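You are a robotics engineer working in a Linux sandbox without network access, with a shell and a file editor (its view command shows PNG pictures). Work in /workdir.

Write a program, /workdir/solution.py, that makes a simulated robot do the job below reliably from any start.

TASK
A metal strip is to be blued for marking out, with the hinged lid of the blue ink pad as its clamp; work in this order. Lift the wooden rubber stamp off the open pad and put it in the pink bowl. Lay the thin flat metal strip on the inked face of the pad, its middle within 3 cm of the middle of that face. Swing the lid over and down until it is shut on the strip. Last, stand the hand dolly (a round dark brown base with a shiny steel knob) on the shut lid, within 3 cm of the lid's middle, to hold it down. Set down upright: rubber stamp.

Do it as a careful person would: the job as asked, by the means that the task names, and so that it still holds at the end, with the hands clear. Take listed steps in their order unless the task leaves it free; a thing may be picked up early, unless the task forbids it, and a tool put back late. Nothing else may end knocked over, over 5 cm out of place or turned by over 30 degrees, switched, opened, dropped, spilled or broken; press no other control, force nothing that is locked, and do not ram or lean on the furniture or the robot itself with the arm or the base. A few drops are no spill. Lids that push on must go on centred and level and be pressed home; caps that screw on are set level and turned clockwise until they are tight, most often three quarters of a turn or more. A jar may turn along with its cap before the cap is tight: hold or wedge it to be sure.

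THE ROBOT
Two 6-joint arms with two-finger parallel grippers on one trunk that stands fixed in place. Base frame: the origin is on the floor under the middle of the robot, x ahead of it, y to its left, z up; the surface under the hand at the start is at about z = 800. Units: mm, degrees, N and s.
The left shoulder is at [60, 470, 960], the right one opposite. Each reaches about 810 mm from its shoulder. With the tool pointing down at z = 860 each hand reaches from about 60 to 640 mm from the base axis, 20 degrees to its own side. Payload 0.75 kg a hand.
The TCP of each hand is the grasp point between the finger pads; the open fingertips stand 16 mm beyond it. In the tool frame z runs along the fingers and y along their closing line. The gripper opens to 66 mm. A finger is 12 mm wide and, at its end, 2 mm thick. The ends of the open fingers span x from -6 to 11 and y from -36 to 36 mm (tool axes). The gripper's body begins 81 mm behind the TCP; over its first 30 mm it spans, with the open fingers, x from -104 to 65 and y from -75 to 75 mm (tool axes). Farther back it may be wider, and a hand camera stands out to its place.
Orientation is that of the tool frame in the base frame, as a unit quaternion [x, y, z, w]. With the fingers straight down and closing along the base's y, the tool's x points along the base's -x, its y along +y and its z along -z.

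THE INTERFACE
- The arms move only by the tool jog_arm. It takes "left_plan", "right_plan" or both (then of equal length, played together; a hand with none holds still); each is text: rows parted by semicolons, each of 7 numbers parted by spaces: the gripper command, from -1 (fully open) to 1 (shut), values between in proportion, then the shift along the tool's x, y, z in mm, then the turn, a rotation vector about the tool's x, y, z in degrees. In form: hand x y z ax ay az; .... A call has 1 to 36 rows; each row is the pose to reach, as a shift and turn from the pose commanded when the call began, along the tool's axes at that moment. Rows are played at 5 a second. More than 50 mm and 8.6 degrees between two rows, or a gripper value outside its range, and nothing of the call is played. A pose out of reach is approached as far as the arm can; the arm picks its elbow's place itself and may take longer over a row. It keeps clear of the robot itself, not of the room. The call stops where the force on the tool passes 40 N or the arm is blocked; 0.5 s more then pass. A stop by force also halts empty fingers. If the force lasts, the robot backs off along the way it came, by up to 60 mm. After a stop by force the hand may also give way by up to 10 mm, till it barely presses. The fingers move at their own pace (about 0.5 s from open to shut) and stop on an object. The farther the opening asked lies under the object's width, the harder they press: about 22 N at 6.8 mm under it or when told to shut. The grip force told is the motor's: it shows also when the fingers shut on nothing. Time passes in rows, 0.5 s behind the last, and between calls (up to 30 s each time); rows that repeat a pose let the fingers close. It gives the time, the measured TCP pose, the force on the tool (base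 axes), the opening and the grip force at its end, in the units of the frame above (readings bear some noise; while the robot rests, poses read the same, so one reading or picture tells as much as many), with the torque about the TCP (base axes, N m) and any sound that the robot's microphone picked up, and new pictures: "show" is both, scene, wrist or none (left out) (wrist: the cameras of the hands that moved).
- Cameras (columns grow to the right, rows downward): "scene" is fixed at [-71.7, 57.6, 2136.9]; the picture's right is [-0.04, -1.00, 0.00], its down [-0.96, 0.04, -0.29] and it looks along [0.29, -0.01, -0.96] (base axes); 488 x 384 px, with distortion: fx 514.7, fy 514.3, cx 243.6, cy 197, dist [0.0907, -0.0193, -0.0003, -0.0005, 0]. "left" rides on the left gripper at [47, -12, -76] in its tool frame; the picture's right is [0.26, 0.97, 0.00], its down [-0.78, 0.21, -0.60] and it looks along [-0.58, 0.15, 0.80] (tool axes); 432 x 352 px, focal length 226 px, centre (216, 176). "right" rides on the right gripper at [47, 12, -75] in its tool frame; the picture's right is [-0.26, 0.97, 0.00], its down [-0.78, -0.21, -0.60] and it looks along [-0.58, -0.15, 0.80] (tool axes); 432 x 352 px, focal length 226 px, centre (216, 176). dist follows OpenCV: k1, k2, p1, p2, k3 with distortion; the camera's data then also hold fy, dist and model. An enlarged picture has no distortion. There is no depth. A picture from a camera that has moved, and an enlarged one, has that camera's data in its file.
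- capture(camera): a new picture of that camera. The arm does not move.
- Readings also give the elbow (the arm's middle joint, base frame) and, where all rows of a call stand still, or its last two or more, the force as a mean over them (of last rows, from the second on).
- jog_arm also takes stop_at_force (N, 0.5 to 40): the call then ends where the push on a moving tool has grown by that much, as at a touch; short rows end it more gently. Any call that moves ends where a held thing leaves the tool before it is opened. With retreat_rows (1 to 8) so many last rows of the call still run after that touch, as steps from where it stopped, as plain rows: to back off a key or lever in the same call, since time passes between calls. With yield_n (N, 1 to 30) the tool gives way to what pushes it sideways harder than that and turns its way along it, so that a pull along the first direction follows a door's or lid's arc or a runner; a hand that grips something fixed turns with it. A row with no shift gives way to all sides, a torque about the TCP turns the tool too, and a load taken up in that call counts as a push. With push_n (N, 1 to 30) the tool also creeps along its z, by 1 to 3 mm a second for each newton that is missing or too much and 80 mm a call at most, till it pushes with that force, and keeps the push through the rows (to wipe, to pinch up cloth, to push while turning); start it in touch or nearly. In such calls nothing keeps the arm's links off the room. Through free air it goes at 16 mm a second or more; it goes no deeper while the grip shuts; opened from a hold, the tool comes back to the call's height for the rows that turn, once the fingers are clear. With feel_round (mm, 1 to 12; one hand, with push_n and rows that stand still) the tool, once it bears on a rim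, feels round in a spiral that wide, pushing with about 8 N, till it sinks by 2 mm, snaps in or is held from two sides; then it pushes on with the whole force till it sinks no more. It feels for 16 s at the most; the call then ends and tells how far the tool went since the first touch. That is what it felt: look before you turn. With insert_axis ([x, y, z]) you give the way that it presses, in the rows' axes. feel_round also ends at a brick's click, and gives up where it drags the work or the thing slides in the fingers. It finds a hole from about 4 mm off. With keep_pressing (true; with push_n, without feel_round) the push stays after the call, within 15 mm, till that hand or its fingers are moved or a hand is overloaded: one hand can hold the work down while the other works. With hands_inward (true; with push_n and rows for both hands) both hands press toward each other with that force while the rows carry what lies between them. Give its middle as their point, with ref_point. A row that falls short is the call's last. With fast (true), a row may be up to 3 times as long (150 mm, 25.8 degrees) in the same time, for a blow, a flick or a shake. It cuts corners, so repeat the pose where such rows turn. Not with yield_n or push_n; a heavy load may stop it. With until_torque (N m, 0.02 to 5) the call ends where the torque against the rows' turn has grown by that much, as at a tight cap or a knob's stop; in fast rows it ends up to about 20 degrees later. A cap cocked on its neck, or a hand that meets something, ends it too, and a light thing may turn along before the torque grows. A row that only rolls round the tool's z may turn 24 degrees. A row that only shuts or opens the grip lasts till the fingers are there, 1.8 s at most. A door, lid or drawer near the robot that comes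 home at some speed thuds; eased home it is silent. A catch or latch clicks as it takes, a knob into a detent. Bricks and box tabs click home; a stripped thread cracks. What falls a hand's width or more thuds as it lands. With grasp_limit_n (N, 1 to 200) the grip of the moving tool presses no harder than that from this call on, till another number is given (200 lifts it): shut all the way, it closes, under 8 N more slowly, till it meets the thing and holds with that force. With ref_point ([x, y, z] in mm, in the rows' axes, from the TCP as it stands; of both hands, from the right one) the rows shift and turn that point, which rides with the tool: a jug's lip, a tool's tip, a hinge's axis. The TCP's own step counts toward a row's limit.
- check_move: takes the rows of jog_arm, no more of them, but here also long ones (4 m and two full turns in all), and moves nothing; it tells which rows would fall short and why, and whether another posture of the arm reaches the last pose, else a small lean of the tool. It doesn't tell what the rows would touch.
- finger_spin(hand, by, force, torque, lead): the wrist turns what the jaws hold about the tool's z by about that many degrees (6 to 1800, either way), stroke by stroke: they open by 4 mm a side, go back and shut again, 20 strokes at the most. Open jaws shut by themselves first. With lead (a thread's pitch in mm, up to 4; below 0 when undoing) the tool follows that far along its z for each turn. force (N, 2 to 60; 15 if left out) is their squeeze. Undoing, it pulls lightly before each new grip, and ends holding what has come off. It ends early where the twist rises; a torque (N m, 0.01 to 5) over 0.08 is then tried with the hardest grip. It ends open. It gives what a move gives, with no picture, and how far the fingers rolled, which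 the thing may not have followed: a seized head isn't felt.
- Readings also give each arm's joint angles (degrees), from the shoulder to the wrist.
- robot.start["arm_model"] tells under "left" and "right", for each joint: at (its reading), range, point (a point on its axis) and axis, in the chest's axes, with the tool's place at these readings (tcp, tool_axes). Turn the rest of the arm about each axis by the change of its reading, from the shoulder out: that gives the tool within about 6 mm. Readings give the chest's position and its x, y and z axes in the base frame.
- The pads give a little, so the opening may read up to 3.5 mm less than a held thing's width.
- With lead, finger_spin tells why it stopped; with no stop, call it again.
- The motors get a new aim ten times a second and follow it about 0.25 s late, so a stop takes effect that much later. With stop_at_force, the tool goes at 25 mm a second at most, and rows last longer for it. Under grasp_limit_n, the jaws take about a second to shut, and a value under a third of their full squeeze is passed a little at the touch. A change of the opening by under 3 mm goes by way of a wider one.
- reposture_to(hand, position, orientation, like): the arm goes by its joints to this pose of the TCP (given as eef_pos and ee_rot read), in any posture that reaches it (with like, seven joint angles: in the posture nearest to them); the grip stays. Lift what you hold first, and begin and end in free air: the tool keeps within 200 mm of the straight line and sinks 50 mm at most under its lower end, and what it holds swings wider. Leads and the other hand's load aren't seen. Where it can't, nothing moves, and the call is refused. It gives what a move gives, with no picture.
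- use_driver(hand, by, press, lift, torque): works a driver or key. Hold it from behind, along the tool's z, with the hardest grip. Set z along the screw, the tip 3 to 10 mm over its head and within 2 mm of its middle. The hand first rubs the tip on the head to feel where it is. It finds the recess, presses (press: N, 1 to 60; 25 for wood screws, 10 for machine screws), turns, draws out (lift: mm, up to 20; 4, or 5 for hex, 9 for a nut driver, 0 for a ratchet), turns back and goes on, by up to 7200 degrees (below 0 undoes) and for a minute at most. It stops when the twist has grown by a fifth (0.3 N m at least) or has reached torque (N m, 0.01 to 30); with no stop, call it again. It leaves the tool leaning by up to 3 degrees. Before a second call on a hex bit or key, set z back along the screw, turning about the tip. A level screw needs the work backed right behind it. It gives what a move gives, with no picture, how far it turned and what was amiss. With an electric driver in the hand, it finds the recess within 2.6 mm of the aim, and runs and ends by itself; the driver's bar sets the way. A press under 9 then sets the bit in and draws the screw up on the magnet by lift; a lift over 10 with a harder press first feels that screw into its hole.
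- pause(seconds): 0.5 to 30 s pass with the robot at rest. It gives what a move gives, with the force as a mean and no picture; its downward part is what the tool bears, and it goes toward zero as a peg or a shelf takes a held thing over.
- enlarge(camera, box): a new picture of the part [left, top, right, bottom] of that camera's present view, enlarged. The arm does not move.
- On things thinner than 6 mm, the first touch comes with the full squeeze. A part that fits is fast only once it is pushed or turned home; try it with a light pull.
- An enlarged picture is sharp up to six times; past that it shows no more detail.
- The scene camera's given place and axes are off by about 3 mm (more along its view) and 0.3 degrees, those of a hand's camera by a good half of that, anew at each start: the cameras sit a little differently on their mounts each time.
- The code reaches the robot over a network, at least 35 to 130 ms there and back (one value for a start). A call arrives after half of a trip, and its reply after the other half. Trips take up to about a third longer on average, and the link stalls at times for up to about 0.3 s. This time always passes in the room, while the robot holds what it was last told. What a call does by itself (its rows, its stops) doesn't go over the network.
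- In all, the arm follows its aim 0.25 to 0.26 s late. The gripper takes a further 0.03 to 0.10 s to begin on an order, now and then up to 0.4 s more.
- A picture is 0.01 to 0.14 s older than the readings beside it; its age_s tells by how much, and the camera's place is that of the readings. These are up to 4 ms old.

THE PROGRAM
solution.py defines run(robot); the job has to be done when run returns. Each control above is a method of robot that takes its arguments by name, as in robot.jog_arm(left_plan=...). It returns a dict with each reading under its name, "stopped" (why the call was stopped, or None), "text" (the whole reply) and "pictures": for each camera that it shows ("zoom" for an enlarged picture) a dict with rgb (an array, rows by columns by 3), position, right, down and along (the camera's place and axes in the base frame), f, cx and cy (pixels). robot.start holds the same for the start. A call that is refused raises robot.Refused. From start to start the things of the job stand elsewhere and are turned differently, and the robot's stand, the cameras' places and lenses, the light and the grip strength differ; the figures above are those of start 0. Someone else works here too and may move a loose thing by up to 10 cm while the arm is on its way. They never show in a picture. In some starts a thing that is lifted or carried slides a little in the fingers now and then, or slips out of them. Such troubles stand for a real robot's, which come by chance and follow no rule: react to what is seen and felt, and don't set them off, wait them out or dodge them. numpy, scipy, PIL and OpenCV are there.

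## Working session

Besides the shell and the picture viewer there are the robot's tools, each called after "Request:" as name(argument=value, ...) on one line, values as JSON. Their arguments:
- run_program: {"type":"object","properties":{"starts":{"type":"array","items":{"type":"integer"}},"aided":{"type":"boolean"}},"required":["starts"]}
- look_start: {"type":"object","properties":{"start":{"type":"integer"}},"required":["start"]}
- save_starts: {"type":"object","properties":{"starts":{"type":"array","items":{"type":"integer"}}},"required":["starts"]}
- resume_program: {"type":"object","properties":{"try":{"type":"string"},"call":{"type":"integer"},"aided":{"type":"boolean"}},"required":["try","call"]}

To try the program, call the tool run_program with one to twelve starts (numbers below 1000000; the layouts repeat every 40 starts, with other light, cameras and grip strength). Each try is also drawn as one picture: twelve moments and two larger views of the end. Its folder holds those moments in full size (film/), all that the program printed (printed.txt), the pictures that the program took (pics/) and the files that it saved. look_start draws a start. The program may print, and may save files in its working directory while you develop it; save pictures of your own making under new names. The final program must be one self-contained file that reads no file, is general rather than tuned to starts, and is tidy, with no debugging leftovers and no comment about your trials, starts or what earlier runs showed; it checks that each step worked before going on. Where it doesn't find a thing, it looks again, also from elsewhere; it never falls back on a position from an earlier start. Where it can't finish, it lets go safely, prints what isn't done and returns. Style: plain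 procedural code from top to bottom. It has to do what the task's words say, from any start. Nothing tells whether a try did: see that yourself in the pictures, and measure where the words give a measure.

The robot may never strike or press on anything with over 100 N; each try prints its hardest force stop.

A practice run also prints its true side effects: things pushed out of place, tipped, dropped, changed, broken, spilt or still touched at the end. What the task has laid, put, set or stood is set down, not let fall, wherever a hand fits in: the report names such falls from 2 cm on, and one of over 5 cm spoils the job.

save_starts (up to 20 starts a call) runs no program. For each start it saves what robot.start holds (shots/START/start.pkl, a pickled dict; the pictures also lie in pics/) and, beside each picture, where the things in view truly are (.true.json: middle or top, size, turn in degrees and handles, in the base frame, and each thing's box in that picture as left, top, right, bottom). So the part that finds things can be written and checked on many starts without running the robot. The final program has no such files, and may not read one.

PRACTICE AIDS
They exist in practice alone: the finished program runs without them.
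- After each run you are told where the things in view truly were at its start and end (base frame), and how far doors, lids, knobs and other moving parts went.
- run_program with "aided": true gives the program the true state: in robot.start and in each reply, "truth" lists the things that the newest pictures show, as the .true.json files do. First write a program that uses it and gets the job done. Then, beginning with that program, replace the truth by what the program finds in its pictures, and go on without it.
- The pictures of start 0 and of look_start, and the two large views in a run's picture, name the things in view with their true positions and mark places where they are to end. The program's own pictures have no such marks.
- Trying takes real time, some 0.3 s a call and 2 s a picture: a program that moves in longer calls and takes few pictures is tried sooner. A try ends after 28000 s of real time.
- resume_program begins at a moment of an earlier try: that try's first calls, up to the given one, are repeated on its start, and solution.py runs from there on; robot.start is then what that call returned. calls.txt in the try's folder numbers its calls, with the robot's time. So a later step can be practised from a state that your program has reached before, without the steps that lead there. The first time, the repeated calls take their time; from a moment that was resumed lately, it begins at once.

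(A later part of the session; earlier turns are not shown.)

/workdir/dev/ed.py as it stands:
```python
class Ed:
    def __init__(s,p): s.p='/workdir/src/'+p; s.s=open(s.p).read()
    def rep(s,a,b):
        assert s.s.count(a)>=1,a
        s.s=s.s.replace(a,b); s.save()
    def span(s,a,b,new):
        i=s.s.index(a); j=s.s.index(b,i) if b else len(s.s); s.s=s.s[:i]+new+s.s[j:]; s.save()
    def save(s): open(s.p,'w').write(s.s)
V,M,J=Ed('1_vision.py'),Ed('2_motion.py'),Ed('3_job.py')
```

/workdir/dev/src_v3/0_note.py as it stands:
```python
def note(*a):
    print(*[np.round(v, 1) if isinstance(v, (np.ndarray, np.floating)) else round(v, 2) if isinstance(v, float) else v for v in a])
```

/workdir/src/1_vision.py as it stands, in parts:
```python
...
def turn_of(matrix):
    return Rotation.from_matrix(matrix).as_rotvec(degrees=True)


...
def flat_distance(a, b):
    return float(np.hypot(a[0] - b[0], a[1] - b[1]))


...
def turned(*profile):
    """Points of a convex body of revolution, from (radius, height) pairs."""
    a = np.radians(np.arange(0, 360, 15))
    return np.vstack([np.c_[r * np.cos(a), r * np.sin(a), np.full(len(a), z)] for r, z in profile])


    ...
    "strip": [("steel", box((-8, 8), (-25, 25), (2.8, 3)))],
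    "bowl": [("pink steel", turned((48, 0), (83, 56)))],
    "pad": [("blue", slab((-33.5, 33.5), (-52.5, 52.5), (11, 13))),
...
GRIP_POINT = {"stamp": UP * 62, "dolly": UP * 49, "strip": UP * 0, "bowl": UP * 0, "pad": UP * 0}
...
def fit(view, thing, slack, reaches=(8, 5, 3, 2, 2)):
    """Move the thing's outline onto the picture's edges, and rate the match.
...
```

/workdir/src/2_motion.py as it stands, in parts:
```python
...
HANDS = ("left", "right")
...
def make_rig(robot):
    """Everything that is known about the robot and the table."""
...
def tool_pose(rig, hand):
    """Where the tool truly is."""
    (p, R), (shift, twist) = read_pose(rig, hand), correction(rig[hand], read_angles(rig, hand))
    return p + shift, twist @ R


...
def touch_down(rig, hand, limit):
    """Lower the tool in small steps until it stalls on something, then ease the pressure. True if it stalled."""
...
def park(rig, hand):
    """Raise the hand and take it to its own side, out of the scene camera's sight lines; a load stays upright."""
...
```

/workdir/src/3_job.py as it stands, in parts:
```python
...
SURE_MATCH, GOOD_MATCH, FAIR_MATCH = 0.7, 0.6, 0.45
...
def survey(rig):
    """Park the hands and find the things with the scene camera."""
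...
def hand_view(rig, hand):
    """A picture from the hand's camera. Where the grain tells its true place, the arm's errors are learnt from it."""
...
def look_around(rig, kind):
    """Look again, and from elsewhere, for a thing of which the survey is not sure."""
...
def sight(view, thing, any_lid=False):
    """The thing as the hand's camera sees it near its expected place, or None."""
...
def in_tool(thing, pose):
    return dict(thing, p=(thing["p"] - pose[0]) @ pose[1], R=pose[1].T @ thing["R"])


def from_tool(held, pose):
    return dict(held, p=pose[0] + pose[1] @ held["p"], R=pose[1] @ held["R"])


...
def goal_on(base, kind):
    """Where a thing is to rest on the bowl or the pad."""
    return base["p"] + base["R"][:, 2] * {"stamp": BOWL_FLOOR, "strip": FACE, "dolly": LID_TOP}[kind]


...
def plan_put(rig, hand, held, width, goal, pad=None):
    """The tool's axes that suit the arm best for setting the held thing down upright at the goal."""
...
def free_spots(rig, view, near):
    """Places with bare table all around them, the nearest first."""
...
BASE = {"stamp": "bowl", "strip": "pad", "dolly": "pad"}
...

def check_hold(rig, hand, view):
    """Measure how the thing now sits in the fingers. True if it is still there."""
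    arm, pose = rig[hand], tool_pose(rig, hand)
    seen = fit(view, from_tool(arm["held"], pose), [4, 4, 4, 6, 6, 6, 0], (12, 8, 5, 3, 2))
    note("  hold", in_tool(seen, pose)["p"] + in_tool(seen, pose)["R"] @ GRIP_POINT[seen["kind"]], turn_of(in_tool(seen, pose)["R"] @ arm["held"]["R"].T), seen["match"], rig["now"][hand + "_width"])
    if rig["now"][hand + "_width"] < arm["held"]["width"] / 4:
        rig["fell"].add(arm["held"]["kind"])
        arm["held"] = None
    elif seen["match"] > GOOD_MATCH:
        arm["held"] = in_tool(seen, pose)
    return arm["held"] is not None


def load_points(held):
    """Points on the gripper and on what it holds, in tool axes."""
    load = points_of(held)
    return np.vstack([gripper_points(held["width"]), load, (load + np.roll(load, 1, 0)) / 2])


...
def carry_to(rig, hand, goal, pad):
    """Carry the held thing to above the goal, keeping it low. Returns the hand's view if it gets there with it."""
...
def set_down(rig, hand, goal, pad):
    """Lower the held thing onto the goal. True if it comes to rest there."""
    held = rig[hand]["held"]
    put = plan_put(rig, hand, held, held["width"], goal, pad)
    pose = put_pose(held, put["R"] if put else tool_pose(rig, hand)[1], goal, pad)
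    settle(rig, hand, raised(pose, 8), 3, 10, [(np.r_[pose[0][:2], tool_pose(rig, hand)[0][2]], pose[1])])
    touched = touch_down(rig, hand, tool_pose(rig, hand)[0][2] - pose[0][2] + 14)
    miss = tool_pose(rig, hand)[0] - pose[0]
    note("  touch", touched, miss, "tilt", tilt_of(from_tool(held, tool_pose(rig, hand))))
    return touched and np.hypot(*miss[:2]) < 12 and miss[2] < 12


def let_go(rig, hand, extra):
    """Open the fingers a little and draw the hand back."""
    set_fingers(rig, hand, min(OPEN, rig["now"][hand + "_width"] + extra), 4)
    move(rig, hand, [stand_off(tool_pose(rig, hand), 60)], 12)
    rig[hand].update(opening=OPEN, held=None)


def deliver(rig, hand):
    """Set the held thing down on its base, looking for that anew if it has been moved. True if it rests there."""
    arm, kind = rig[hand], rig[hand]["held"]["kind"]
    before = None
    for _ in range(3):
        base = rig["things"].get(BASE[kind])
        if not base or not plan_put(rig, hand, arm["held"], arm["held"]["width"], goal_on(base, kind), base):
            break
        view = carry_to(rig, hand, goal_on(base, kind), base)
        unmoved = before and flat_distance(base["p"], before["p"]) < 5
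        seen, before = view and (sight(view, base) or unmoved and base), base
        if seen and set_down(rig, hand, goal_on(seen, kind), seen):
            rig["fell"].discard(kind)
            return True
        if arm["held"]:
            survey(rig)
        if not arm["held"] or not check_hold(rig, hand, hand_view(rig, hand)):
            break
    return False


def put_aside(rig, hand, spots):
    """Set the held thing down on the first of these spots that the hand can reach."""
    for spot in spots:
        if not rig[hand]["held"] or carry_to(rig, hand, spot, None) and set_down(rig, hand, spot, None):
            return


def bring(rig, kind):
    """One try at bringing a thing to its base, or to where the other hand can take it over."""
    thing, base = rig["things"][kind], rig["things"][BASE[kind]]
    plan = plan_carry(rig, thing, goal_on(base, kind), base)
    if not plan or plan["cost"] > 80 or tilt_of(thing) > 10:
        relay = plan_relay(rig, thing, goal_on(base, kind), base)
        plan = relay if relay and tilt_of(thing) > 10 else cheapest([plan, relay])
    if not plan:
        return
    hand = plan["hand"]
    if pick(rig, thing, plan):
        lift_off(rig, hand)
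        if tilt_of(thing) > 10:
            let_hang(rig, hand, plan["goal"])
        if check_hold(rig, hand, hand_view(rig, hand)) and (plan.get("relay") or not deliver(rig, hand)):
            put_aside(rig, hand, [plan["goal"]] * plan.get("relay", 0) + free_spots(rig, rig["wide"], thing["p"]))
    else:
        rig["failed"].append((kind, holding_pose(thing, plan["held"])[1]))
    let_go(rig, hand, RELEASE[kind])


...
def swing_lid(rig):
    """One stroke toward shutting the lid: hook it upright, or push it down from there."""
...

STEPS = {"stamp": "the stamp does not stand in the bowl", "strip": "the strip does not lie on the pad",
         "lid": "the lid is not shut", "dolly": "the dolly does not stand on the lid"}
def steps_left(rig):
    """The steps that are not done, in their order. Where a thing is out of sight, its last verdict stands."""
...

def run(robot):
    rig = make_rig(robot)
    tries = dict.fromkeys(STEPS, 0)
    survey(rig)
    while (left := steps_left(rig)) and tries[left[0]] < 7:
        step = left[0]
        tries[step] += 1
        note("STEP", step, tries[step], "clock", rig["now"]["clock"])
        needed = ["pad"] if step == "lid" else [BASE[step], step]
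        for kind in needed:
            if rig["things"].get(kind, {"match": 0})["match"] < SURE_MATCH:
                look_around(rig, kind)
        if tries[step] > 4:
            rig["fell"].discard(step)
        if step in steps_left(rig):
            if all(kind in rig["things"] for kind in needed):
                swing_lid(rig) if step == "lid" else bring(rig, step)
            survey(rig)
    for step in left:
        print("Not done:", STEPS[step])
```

```bash
cd /workdir; cat > /tmp/e11.py <<'EOF'
exec(open('/workdir/dev/ed.py').read())
V.rep('turned((48, 0), (83, 56))','turned((48, 0), (84, 56))')
J.span('def check_hold(rig, hand, view):','def load_points(','''def still_holds(rig, hand):
    """Whether the fingers' opening says that the thing is still between them."""
    arm = rig[hand]
    if arm["held"] and rig["now"][hand + "_width"] < arm["held"]["width"] / 4:
        rig["fell"].add(arm["held"]["kind"])
        arm["held"] = None
    return arm["held"] is not None


def check_hold(rig, hand, view):
    """Measure how the thing now sits in the fingers. True if it is still there."""
    if not still_holds(rig, hand):
        note("  LOST")
        return False
    arm, pose = rig[hand], tool_pose(rig, hand)
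    seen = fit(view, from_tool(arm["held"], pose), [4, 4, 4, 6, 6, 6, 0], (12, 8, 5, 3, 2))
    note("  hold", in_tool(seen, pose)["p"] + in_tool(seen, pose)["R"] @ GRIP_POINT[seen["kind"]], turn_of(in_tool(seen, pose)["R"] @ arm["held"]["R"].T), seen["match"], rig["now"][hand + "_width"])
    if seen["match"] > GOOD_MATCH:
        arm["held"] = in_tool(seen, pose)
    return True


''')
J.rep('''    touched = touch_down(rig, hand, tool_pose(rig, hand)[0][2] - pose[0][2] + 14)
''','''    touched = still_holds(rig, hand) and touch_down(rig, hand, tool_pose(rig, hand)[0][2] - pose[0][2] + 14)
''')
J.rep('''    return touched and np.hypot(*miss[:2]) < 12 and miss[2] < 12''','''    return touched and still_holds(rig, hand) and np.hypot(*miss[:2]) < 12 and miss[2] < 12''')
J.span('def put_aside(rig, hand, spots):','def bring(','''def put_aside(rig, hand, wished=()):
    """Set the held thing down on a wished spot, else on a free one nearby, else right under the hand."""
    held, tries = rig[hand]["held"], 0
    for spot in [*wished, *free_spots(rig, rig["wide"], tool_pose(rig, hand)[0])] if held else ():
        if tries < 3 and still_holds(rig, hand) and plan_put(rig, hand, held, held["width"], spot):
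            tries += 1
            if carry_to(rig, hand, spot, None) and set_down(rig, hand, spot, None):
                return
    if still_holds(rig, hand):
        touch_down(rig, hand, 250)


''')
J.rep('''        if check_hold(rig, hand, hand_view(rig, hand)) and (plan.get("relay") or not deliver(rig, hand)):
            put_aside(rig, hand, [plan["goal"]] * plan.get("relay", 0) + free_spots(rig, rig["wide"], thing["p"]))
''','''        check_hold(rig, hand, hand_view(rig, hand))
        if plan.get("relay"):
            put_aside(rig, hand, [plan["goal"]])
        elif not deliver(rig, hand):
            put_aside(rig, hand)
''')
J.span('def deliver(rig, hand):','def put_aside(','''def deliver(rig, hand, kind):
    """Set the held thing down on its base, looking for that anew if it isn't seen there. True if it rests on it."""
    before = None
    for _ in range(3):
        base, held = rig["things"].get(BASE[kind]), rig[hand]["held"]
        if not base or not held or not plan_put(rig, hand, held, held["width"], goal_on(base, kind), base):
            break
        view = carry_to(rig, hand, goal_on(base, kind), base)
        unmoved = before and flat_distance(base["p"], before["p"]) < 5
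        seen, before = view and (sight(view, base) or unmoved and base), base
        if seen and set_down(rig, hand, goal_on(seen, kind), seen):
            rig["fell"].discard(kind)
            return True
        if still_holds(rig, hand):
            survey(rig)
            check_hold(rig, hand, hand_view(rig, hand))
    return False


''')
J.rep('elif not deliver(rig, hand):','elif not deliver(rig, hand, kind):')
J.span('def run(robot):',None,'''def try_step(rig, step):
    """Make sure of the things that the step needs, have one go at it and look at the outcome."""
    needed = ["pad"] if step == "lid" else [BASE[step], step]
    for kind in needed:
        if rig["things"].get(kind, {"match": 0})["match"] < SURE_MATCH:
            look_around(rig, kind)
    if step not in steps_left(rig):
        return
    if all(kind in rig["things"] for kind in needed):
        if step == "lid":
            swing_lid(rig)
        else:
            bring(rig, step)
    survey(rig)


def free_hands(rig):
    """Set down whatever is held and take both hands out of the way."""
    for hand in HANDS:
        if rig[hand]["held"]:
            put_aside(rig, hand)
            let_go(rig, hand, 10)
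        park(rig, hand)


def run(robot):
    rig = make_rig(robot)
    tries = dict.fromkeys(STEPS, 0)
    survey(rig)
    while (left := steps_left(rig)) and tries[left[0]] < MOST_TRIES:
        tries[left[0]] += 1
        note("STEP", left[0], tries[left[0]], "clock", rig["now"]["clock"])
        try:
            try_step(rig, left[0])
        except robot.Refused as refusal:
            print("A call was refused:", refusal)
            free_hands(rig)
            survey(rig)
        if tries[left[0]] > MOST_TRIES / 2:
            rig["fell"].discard(left[0])
    for step in left:
        print("Not done:", STEPS[step])
''')
J.rep('''STEPS = {"stamp": "the''','''MOST_TRIES = 8
STEPS = {"stamp": "the''')
EOF
python3 /tmp/e11.py; python3 -m pyflakes <(cat src/*.py) 2>&1 | head; cat > dev/odd.sh <<'EOF'
#!/bin/bash
# only the odd lines of runs: odd.sh 027
for d in runs/$1*; do echo "== $d: $(grep STEP $d/debug.txt | awk '{printf "%s ", $2}')"; grep -h "^!!\|LOST\|around\|Not done\|Traceback\|Error\|refused\|hang\|touch False\|end False" $d/debug.txt | grep -v "heard: thud" | cut -c1-150 | head -${2:-8}
awk '/^  sight/{m=0; for(i=NF;i>0;i--) if ($i ~ /\]$/) {m=$(i+1); break}; if (m<0.62) print "  weak", $0}' $d/debug.txt | cut -c1-120 | head -4; done
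EOF
chmod +x dev/odd.sh
```

```text
python3.13: No module named pyflakes
```

Request:
run_program(starts=[80,81,83,87,90,92,93,94,95,96,97,99])

```text
start 80: the program ran to its end; ended at 165 s after 121 calls; force stops 0; side effects: none; picture: runs/027_start80/film.png
truly, at the start (base frame, mm): rubber stamp middle [390.0, 107.0, 851.0], turned -90.0 degrees; pink bowl top [531.0, -192.0, 804.0], turned 115.0 degrees; aluminium offcut middle [311.0, 246.0, 801.0], turned -90.0 degrees; ink pad middle [400.0, 107.0, 806.0], turned -90.0 degrees; ink pad lid middle [461.0, 107.0, 841.0], turned to 120.6 degrees (shut 0.0, open 170.0); hand dolly middle [286.0, 45.0, 831.0], turned 48.0 degrees; pink bowl middle [531.0, -192.0, 828.0], turned 115.0 degrees; wood chip middle [550.0, 277.0, 802.0], turned -90.0 degrees
truly, at the end (base frame, mm): rubber stamp middle [528.0, -190.0, 842.0], turned -122.0 degrees; ink pad middle [404.0, 106.0, 806.0], turned -90.0 degrees; ink pad lid middle [403.0, 106.0, 817.0], turned to 0.6 degrees (shut 0.0, open 170.0); hand dolly middle [404.0, 104.0, 850.0], turned 64.0 degrees; wood chip middle [550.0, 277.0, 802.0], turned -90.0 degrees
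truly, parts that move: ink pad lid turns from 0 (shut) to 170 (open) degrees: 120.6 at the start, 0.3 to 121.4 on the way, 0.6 at the end

start 81: the program ran to its end; ended at 201 s after 147 calls; force stops 0; side effects: none; picture: runs/027_start81/film.png
truly, at the start (base frame, mm): rubber stamp middle [490.0, 113.0, 851.0], turned -90.0 degrees; pink bowl top [675.0, -192.0, 804.0], turned -113.0 degrees; aluminium offcut middle [499.0, 324.0, 801.0], turned -90.0 degrees; ink pad middle [500.0, 113.0, 806.0], turned -90.0 degrees; ink pad lid middle [561.0, 113.0, 841.0], turned to 120.6 degrees (shut 0.0, open 170.0); hand dolly middle [324.0, 5.0, 831.0], turned -7.0 degrees
truly, at the end (base frame, mm): rubber stamp middle [677.0, -191.0, 842.0], turned -139.0 degrees; pink bowl top [676.0, -191.0, 804.0], turned -113.0 degrees; ink pad middle [500.0, 114.0, 806.0], turned -89.0 degrees; ink pad lid middle [499.0, 114.0, 817.0], turned to 0.6 degrees (shut 0.0, open 170.0); hand dolly middle [502.0, 115.0, 850.0], turned 15.0 degrees
truly, parts that move: ink pad lid turns from 0 (shut) to 170 (open) degrees: 120.6 at the start, 0.6 to 121.7 on the way, 0.6 at the end

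start 83: the program ran to its end; ended at 173 s after 126 calls; force stops 0; side effects: none; picture: runs/027_start83/film.png
truly, at the start (base frame, mm): rubber stamp middle [341.0, 100.0, 851.0], turned -90.0 degrees; pink bowl top [514.0, -37.0, 804.0], turned 56.0 degrees; aluminium offcut middle [471.0, 213.0, 801.0], turned -90.0 degrees; ink pad middle [351.0, 100.0, 806.0], turned -90.0 degrees; ink pad lid middle [412.0, 100.0, 841.0], turned to 120.6 degrees (shut 0.0, open 170.0); hand dolly middle [303.0, -28.0, 831.0], turned -83.0 degrees; pink bowl middle [514.0, -37.0, 828.0], turned 56.0 degrees; wood chip middle [501.0, 270.0, 802.0], turned -90.0 degrees
truly, at the end (base frame, mm): rubber stamp middle [513.0, -34.0, 842.0], turned -108.0 degrees; ink pad middle [351.0, 98.0, 806.0], turned -89.0 degrees; ink pad lid middle [351.0, 98.0, 817.0], turned to 0.6 degrees (shut 0.0, open 170.0); hand dolly middle [351.0, 96.0, 850.0], turned -31.0 degrees; wood chip middle [501.0, 270.0, 802.0], turned -90.0 degrees
truly, parts that move: ink pad lid turns from 0 (shut) to 170 (open) degrees: 120.6 at the start, 0.2 to 122.2 on the way, 0.6 at the end

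start 87: the program ran to its end; ended at 176 s after 133 calls; force stops 0; side effects: none; picture: runs/027_start87/film.png
truly, at the start (base frame, mm): rubber stamp middle [440.0, 62.0, 851.0], turned -90.0 degrees; pink bowl top [656.0, -114.0, 804.0], turned 23.0 degrees; aluminium offcut middle [409.0, 240.0, 801.0], turned -90.0 degrees; ink pad middle [450.0, 62.0, 806.0], turned -90.0 degrees; ink pad lid middle [511.0, 62.0, 841.0], turned to 120.6 degrees (shut 0.0, open 170.0); hand dolly middle [313.0, 55.0, 831.0], turned 180.0 degrees; pink bowl middle [656.0, -114.0, 828.0], turned 23.0 degrees
truly, at the end (base frame, mm): rubber stamp middle [646.0, -113.0, 842.0], turned -109.0 degrees; ink pad middle [446.0, 62.0, 806.0], turned -90.0 degrees; ink pad lid middle [445.0, 62.0, 817.0], turned to 0.7 degrees (shut 0.0, open 170.0); hand dolly middle [449.0, 62.0, 850.0], turned -128.0 degrees
truly, parts that move: ink pad lid turns from 0 (shut) to 170 (open) degrees: 120.6 at the start, 0.5 to 122.4 on the way, 0.7 at the end

start 90: the program ran to its end; ended at 179 s after 128 calls; force stops 0; side effects: none; picture: runs/027_start90/film.png
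truly, at the start (base frame, mm): rubber stamp middle [440.0, -16.0, 851.0], turned -90.0 degrees; pink bowl top [653.0, -169.0, 804.0], turned 144.0 degrees; aluminium offcut middle [451.0, 223.0, 801.0], turned -90.0 degrees; ink pad middle [450.0, -16.0, 806.0], turned -90.0 degrees; ink pad lid middle [511.0, -16.0, 841.0], turned to 120.6 degrees (shut 0.0, open 170.0); hand dolly middle [292.0, -101.0, 831.0], turned -143.0 degrees
truly, at the end (base frame, mm): rubber stamp middle [653.0, -169.0, 842.0], turned -112.0 degrees; aluminium offcut middle [450.0, -16.0, 814.0], turned -51.0 degrees; ink pad middle [450.0, -13.0, 806.0], turned -89.0 degrees; ink pad lid middle [449.0, -13.0, 817.0], turned to 0.7 degrees (shut 0.0, open 170.0); hand dolly middle [452.0, -9.0, 850.0], turned -151.0 degrees
truly, parts that move: ink pad lid turns from 0 (shut) to 170 (open) degrees: 120.6 at the start, 0.3 to 121.7 on the way, 0.7 at the end

start 92: the program ran to its end; ended at 173 s after 134 calls; force stops 0; side effects: none; picture: runs/027_start92/film.png
truly, at the start (base frame, mm): rubber stamp middle [390.0, 136.0, 851.0], turned -90.0 degrees; pink bowl top [531.0, -100.0, 804.0], turned 18.0 degrees; aluminium offcut middle [326.0, 308.0, 801.0], turned -90.0 degrees; ink pad middle [400.0, 136.0, 806.0], turned -90.0 degrees; ink pad lid middle [461.0, 136.0, 841.0], turned to 120.6 degrees (shut 0.0, open 170.0); hand dolly middle [269.0, 8.0, 831.0], turned -83.0 degrees; pink bowl middle [531.0, -100.0, 828.0], turned 18.0 degrees; wood chip middle [550.0, 306.0, 802.0], turned -90.0 degrees
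truly, at the end (base frame, mm): rubber stamp middle [532.0, -100.0, 842.0], turned -114.0 degrees; ink pad middle [402.0, 136.0, 806.0], turned -90.0 degrees; ink pad lid middle [401.0, 136.0, 817.0], turned to 0.6 degrees (shut 0.0, open 170.0); hand dolly middle [401.0, 134.0, 850.0], turned -62.0 degrees; wood chip middle [550.0, 306.0, 802.0], turned -90.0 degrees; large loaf tin set middle [645.0, -450.0, 855.0], turned -90.0 degrees
truly, parts that move: ink pad lid turns from 0 (shut) to 170 (open) degrees: 120.6 at the start, 0.4 to 122 on the way, 0.6 at the end

start 93: the program ran to its end; ended at 180 s after 124 calls; force stops 0; side effects: none; picture: runs/027_start93/film.png
truly, at the start (base frame, mm): rubber stamp middle [372.0, 0.0, 851.0], turned -90.0 degrees; pink bowl top [596.0, -157.0, 804.0], turned -63.0 degrees; aluminium offcut middle [467.0, 265.0, 801.0], turned -90.0 degrees; ink pad middle [382.0, 0.0, 806.0], turned -90.0 degrees; ink pad lid middle [443.0, 0.0, 841.0], turned to 120.6 degrees (shut 0.0, open 170.0); hand dolly middle [271.0, -149.0, 831.0], turned -163.0 degrees; wood chip middle [532.0, 170.0, 802.0], turned -90.0 degrees; pink bowl middle [596.0, -157.0, 828.0], turned -63.0 degrees
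truly, at the end (base frame, mm): rubber stamp middle [599.0, -155.0, 842.0], turned -112.0 degrees; pink bowl top [597.0, -157.0, 804.0], turned -62.0 degrees; ink pad middle [380.0, 4.0, 806.0], turned -90.0 degrees; ink pad lid middle [380.0, 4.0, 817.0], turned to 0.7 degrees (shut 0.0, open 170.0); hand dolly middle [384.0, 5.0, 850.0], turned -164.0 degrees
truly, parts that move: ink pad lid turns from 0 (shut) to 170 (open) degrees: 120.6 at the start, 0.3 to 123.9 on the way, 0.7 at the end

start 94: the program ran to its end; ended at 206 s after 145 calls; force stops 0; side effects: none; picture: runs/027_start94/film.png
truly, at the start (base frame, mm): rubber stamp middle [409.0, 0.0, 851.0], turned -90.0 degrees; pink bowl top [527.0, -230.0, 804.0], turned 167.0 degrees; aluminium offcut middle [522.0, 121.0, 801.0], turned -90.0 degrees; ink pad middle [419.0, 0.0, 806.0], turned -90.0 degrees; ink pad lid middle [480.0, 0.0, 841.0], turned to 120.6 degrees (shut 0.0, open 170.0); hand dolly middle [296.0, -159.0, 831.0], turned 2.0 degrees; pink bowl middle [527.0, -230.0, 828.0], turned 167.0 degrees; wood chip middle [569.0, 170.0, 802.0], turned -90.0 degrees
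truly, at the end (base frame, mm): rubber stamp middle [524.0, -226.0, 842.0], turned -114.0 degrees; ink pad middle [415.0, 3.0, 806.0], turned -91.0 degrees; ink pad lid middle [414.0, 3.0, 817.0], turned to 0.6 degrees (shut 0.0, open 170.0); hand dolly middle [417.0, 6.0, 850.0], turned 2.0 degrees; pink bowl middle [529.0, -229.0, 828.0], turned 167.0 degrees
truly, parts that move: ink pad lid turns from 0 (shut) to 170 (open) degrees: 120.6 at the start, 0.3 to 123.2 on the way, 0.6 at the end

start 95: the program ran to its end; ended at 182 s after 147 calls; force stops 0; side effects: none; picture: runs/027_start95/film.png
truly, at the start (base frame, mm): rubber stamp middle [490.0, 100.0, 851.0], turned -90.0 degrees; pink bowl top [617.0, -125.0, 804.0], turned -131.0 degrees; aluminium offcut middle [398.0, 138.0, 801.0], turned -90.0 degrees; ink pad middle [500.0, 100.0, 806.0], turned -90.0 degrees; ink pad lid middle [561.0, 100.0, 841.0], turned to 120.6 degrees (shut 0.0, open 170.0); hand dolly middle [411.0, -5.0, 831.0], turned -95.0 degrees; pink bowl middle [617.0, -125.0, 828.0], turned -131.0 degrees
truly, at the end (base frame, mm): rubber stamp middle [619.0, -127.0, 842.0], turned -110.0 degrees; ink pad middle [497.0, 98.0, 806.0], turned -89.0 degrees; ink pad lid middle [496.0, 98.0, 817.0], turned to 0.7 degrees (shut 0.0, open 170.0); hand dolly middle [498.0, 96.0, 850.0], turned -81.0 degrees
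truly, parts that move: ink pad lid turns from 0 (shut) to 170 (open) degrees: 120.6 at the start, 0.2 to 121.7 on the way, 0.7 at the end

start 96: the program ran to its end; ended at 189 s after 133 calls; force stops 0; side effects: none; picture: runs/027_start96/film.png
truly, at the start (base frame, mm): rubber stamp middle [398.0, 50.0, 851.0], turned -90.0 degrees; pink bowl top [586.0, -59.0, 804.0], turned -62.0 degrees; aluminium offcut middle [310.0, 132.0, 801.0], turned -90.0 degrees; ink pad middle [408.0, 50.0, 806.0], turned -90.0 degrees; ink pad lid middle [469.0, 50.0, 841.0], turned to 120.6 degrees (shut 0.0, open 170.0); hand dolly middle [350.0, -98.0, 831.0], turned 12.0 degrees; wood chip middle [558.0, 220.0, 802.0], turned -90.0 degrees; pink bowl middle [586.0, -59.0, 828.0], turned -62.0 degrees
truly, at the end (base frame, mm): rubber stamp middle [587.0, -58.0, 842.0], turned -110.0 degrees; pink bowl top [587.0, -59.0, 804.0], turned -62.0 degrees; ink pad middle [407.0, 51.0, 806.0], turned -90.0 degrees; ink pad lid middle [406.0, 51.0, 816.0], turned to 0.6 degrees (shut 0.0, open 170.0); hand dolly middle [407.0, 50.0, 850.0], turned 17.0 degrees
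truly, parts that move: ink pad lid turns from 0 (shut) to 170 (open) degrees: 120.6 at the start, 0.3 to 121.6 on the way, 0.6 at the end

start 97: the program ran to its end; ended at 182 s after 133 calls; force stops 0; side effects: none; picture: runs/027_start97/film.png
truly, at the start (base frame, mm): rubber stamp middle [390.0, 110.0, 851.0], turned -90.0 degrees; pink bowl top [558.0, -135.0, 804.0], turned -40.0 degrees; aluminium offcut middle [403.0, 348.0, 801.0], turned -90.0 degrees; ink pad middle [400.0, 110.0, 806.0], turned -90.0 degrees; ink pad lid middle [461.0, 110.0, 841.0], turned to 120.6 degrees (shut 0.0, open 170.0); hand dolly middle [280.0, 86.0, 831.0], turned 71.0 degrees; wood chip middle [550.0, 280.0, 802.0], turned -90.0 degrees; pink bowl middle [558.0, -135.0, 828.0], turned -40.0 degrees
truly, at the end (base frame, mm): rubber stamp middle [557.0, -134.0, 842.0], turned -116.0 degrees; pink bowl top [559.0, -135.0, 804.0], turned -40.0 degrees; ink pad middle [402.0, 113.0, 806.0], turned -90.0 degrees; ink pad lid middle [402.0, 113.0, 817.0], turned to 0.6 degrees (shut 0.0, open 170.0); hand dolly middle [405.0, 111.0, 850.0], turned 105.0 degrees; wood chip middle [550.0, 280.0, 802.0], turned -90.0 degrees; large loaf tin set middle [645.0, -500.0, 855.0], turned -90.0 degrees
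truly, parts that move: ink pad lid turns from 0 (shut) to 170 (open) degrees: 120.6 at the start, 0.2 to 121.5 on the way, 0.6 at the end

start 99: the program ran to its end; ended at 171 s after 127 calls; force stops 0; side effects: none; picture: runs/027_start99/film.png
truly, at the start (base frame, mm): rubber stamp middle [280.0, 0.0, 851.0], turned -90.0 degrees; pink bowl top [494.0, -168.0, 804.0], turned 150.0 degrees; aluminium offcut middle [300.0, 189.0, 801.0], turned -90.0 degrees; ink pad middle [290.0, 0.0, 806.0], turned -90.0 degrees; ink pad lid middle [351.0, 0.0, 841.0], turned to 120.6 degrees (shut 0.0, open 170.0); hand dolly middle [273.0, -259.0, 831.0], turned 45.0 degrees; wood chip middle [440.0, 170.0, 802.0], turned -90.0 degrees; pink bowl middle [494.0, -168.0, 828.0], turned 150.0 degrees
truly, at the end (base frame, mm): rubber stamp middle [494.0, -167.0, 842.0], turned -121.0 degrees; pink bowl top [495.0, -167.0, 804.0], turned 150.0 degrees; aluminium offcut middle [289.0, -1.0, 814.0], turned -63.0 degrees; ink pad middle [288.0, -1.0, 806.0], turned -90.0 degrees; ink pad lid middle [287.0, -1.0, 817.0], turned to 0.7 degrees (shut 0.0, open 170.0); hand dolly middle [290.0, 2.0, 850.0], turned 47.0 degrees; wood chip middle [440.0, 170.0, 802.0], turned -90.0 degrees; pink bowl middle [495.0, -167.0, 828.0], turned 150.0 degrees; large loaf tin set middle [645.0, -550.0, 855.0], turned -90.0 degrees
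truly, parts that move: ink pad lid turns from 0 (shut) to 170 (open) degrees: 120.6 at the start, 0.4 to 122 on the way, 0.7 at the end
```

```bash
cd /workdir; dev/odd.sh 027; cat > dev/lays.py <<'EOF'
"""last scene sighting of the strip relative to the pad, per run"""
import sys,glob,re,numpy as np
for d in sorted(glob.glob(f'runs/{sys.argv[1]}*')):
    pad=None; out=None
    for l in open(d+'/debug.txt'):
        m=re.match(r'  scene (pad|strip) \[(.*?)\] (\S+)',l)
        if m:
            p=np.array(m[2].split(),float)
            if m[1]=='pad': pad=p
            else: out=(np.round(p-pad)[:2].tolist(),round(float(m[3])))
    print(d[5:],out,end='; ')
EOF
python3 dev/lays.py 027
```

```text
== runs/027_start80: stamp strip lid lid dolly 
== runs/027_start81: stamp strip strip lid lid dolly 
  weak   sight strip [0. 0. 0.] [-0.  0.  0.] 0.01
== runs/027_start83: stamp strip lid lid dolly 
== runs/027_start87: stamp strip lid lid dolly 
== runs/027_start90: stamp strip lid lid dolly 
== runs/027_start92: stamp strip lid lid dolly 
== runs/027_start93: stamp strip lid lid dolly 
== runs/027_start94: stamp strip strip lid lid dolly 
  weak   sight strip [-0. -0. -0.] [-0. -0. -0.] 0.01
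== runs/027_start95: stamp strip lid lid dolly 
== runs/027_start96: stamp strip lid lid dolly 
== runs/027_start97: stamp strip lid lid dolly 
== runs/027_start99: stamp strip lid lid dolly 
027_start80 ([-2.0, -1.0], 23); 027_start81 ([2.0, 1.0], 31); 027_start83 ([-2.0, -1.0], 18); 027_start87 ([2.0, -1.0], 23); 027_start90 ([0.0, -3.0], 39); 027_start92 ([-4.0, -2.0], 24); 027_start93 ([1.0, -5.0], 33); 027_start94 ([-4.0, -1.0], -162); 027_start95 ([4.0, 1.0], 30); 027_start96 ([-5.0, -0.0], 20); 027_start97 ([-4.0, -3.0], 25); 027_start99 ([1.0, 0.0], 27); 
```

Request:
run_program(starts=[45,65])

```text
start 45: the program ran to its end; ended at 252 s after 173 calls; force stops 0; side effects: none; picture: runs/028_start45/film.png
truly, at the start (base frame, mm): rubber stamp middle [490.0, 161.0, 851.0], turned -90.0 degrees; pink bowl top [614.0, -70.0, 804.0], turned 0.0 degrees; aluminium offcut middle [580.0, 303.0, 801.0], turned -90.0 degrees; ink pad middle [500.0, 161.0, 806.0], turned -90.0 degrees; ink pad lid middle [561.0, 161.0, 841.0], turned to 120.6 degrees (shut 0.0, open 170.0); hand dolly middle [380.0, -41.0, 831.0], turned 87.0 degrees; pink bowl middle [614.0, -70.0, 828.0], turned 0.0 degrees
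truly, at the end (base frame, mm): rubber stamp middle [616.0, -69.0, 842.0], turned -128.0 degrees; ink pad middle [498.0, 162.0, 806.0], turned -90.0 degrees; ink pad lid middle [498.0, 162.0, 817.0], turned to 0.7 degrees (shut 0.0, open 170.0); hand dolly middle [501.0, 162.0, 850.0], turned 111.0 degrees
truly, parts that move: ink pad lid turns from 0 (shut) to 170 (open) degrees: 120.6 at the start, 0.2 to 121 on the way, 0.7 at the end

start 65: the program ran to its end; ended at 170 s after 131 calls; force stops 0; side effects: none; picture: runs/028_start65/film.png
truly, at the start (base frame, mm): rubber stamp middle [337.0, 100.0, 851.0], turned -90.0 degrees; pink bowl top [516.0, -59.0, 804.0], turned 17.0 degrees; aluminium offcut middle [309.0, 302.0, 801.0], turned -90.0 degrees; ink pad middle [347.0, 100.0, 806.0], turned -90.0 degrees; ink pad lid middle [408.0, 100.0, 841.0], turned to 120.6 degrees (shut 0.0, open 170.0); hand dolly middle [312.0, -77.0, 831.0], turned -52.0 degrees; pink bowl middle [516.0, -59.0, 828.0], turned 17.0 degrees; wood chip middle [497.0, 270.0, 802.0], turned -90.0 degrees
truly, at the end (base frame, mm): rubber stamp middle [515.0, -55.0, 842.0], turned -112.0 degrees; pink bowl top [517.0, -60.0, 804.0], turned 17.0 degrees; ink pad middle [347.0, 99.0, 806.0], turned -90.0 degrees; ink pad lid middle [346.0, 99.0, 817.0], turned to 0.6 degrees (shut 0.0, open 170.0); hand dolly middle [351.0, 97.0, 850.0], turned -40.0 degrees; wood chip middle [497.0, 270.0, 802.0], turned -90.0 degrees
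truly, parts that move: ink pad lid turns from 0 (shut) to 170 (open) degrees: 120.6 at the start, 0.5 to 122.5 on the way, 0.6 at the end
```

```bash
cd /workdir && ls && ls dev src && cat solution.py && wc -l src/*.py && dev/odd.sh 028
```

```text
dev
pics
runs
shots
solution.py
src
start0
dev:
__pycache__
a.png
an1.py
an2.py
b.png
cal.py
col.py
dbg.sh
ea.py
ed.py
el.py
es.py
fl.py
g.py
harness.py
kf.py
kin.py
lays.py
lib.py
m.py
m0.png
m10.png
m20.png
m30.png
mod.py
mont.py
odd.sh
reach.py
reg.py
reg2.py
replay.py
rp.py
side.py
src_v1
src_v2
src_v3
tab.py
tp.py
ts.py
tv.py
v1.py
v2.py
v3.py
v4.py
v5.py
x.py
x_dangle.py
x_grip.py
x_half.py
x_lid.py
x_lid2.py
x_pad.py

src:
0_note.py
1_vision.py
2_motion.py
3_job.py
import sys
sys.path.insert(0,'/workdir/dev')
import harness
def run(robot):
    harness.go(robot)
    2 src/0_note.py
  442 src/1_vision.py
  338 src/2_motion.py
  653 src/3_job.py
 1435 total
== runs/028_start45: stamp stamp strip strip lid lid dolly 
  weak   sight strip [-0.1 -0.  -0. ] [-0. -0. -0.] 0.01
== runs/028_start65: stamp strip lid lid dolly 
```

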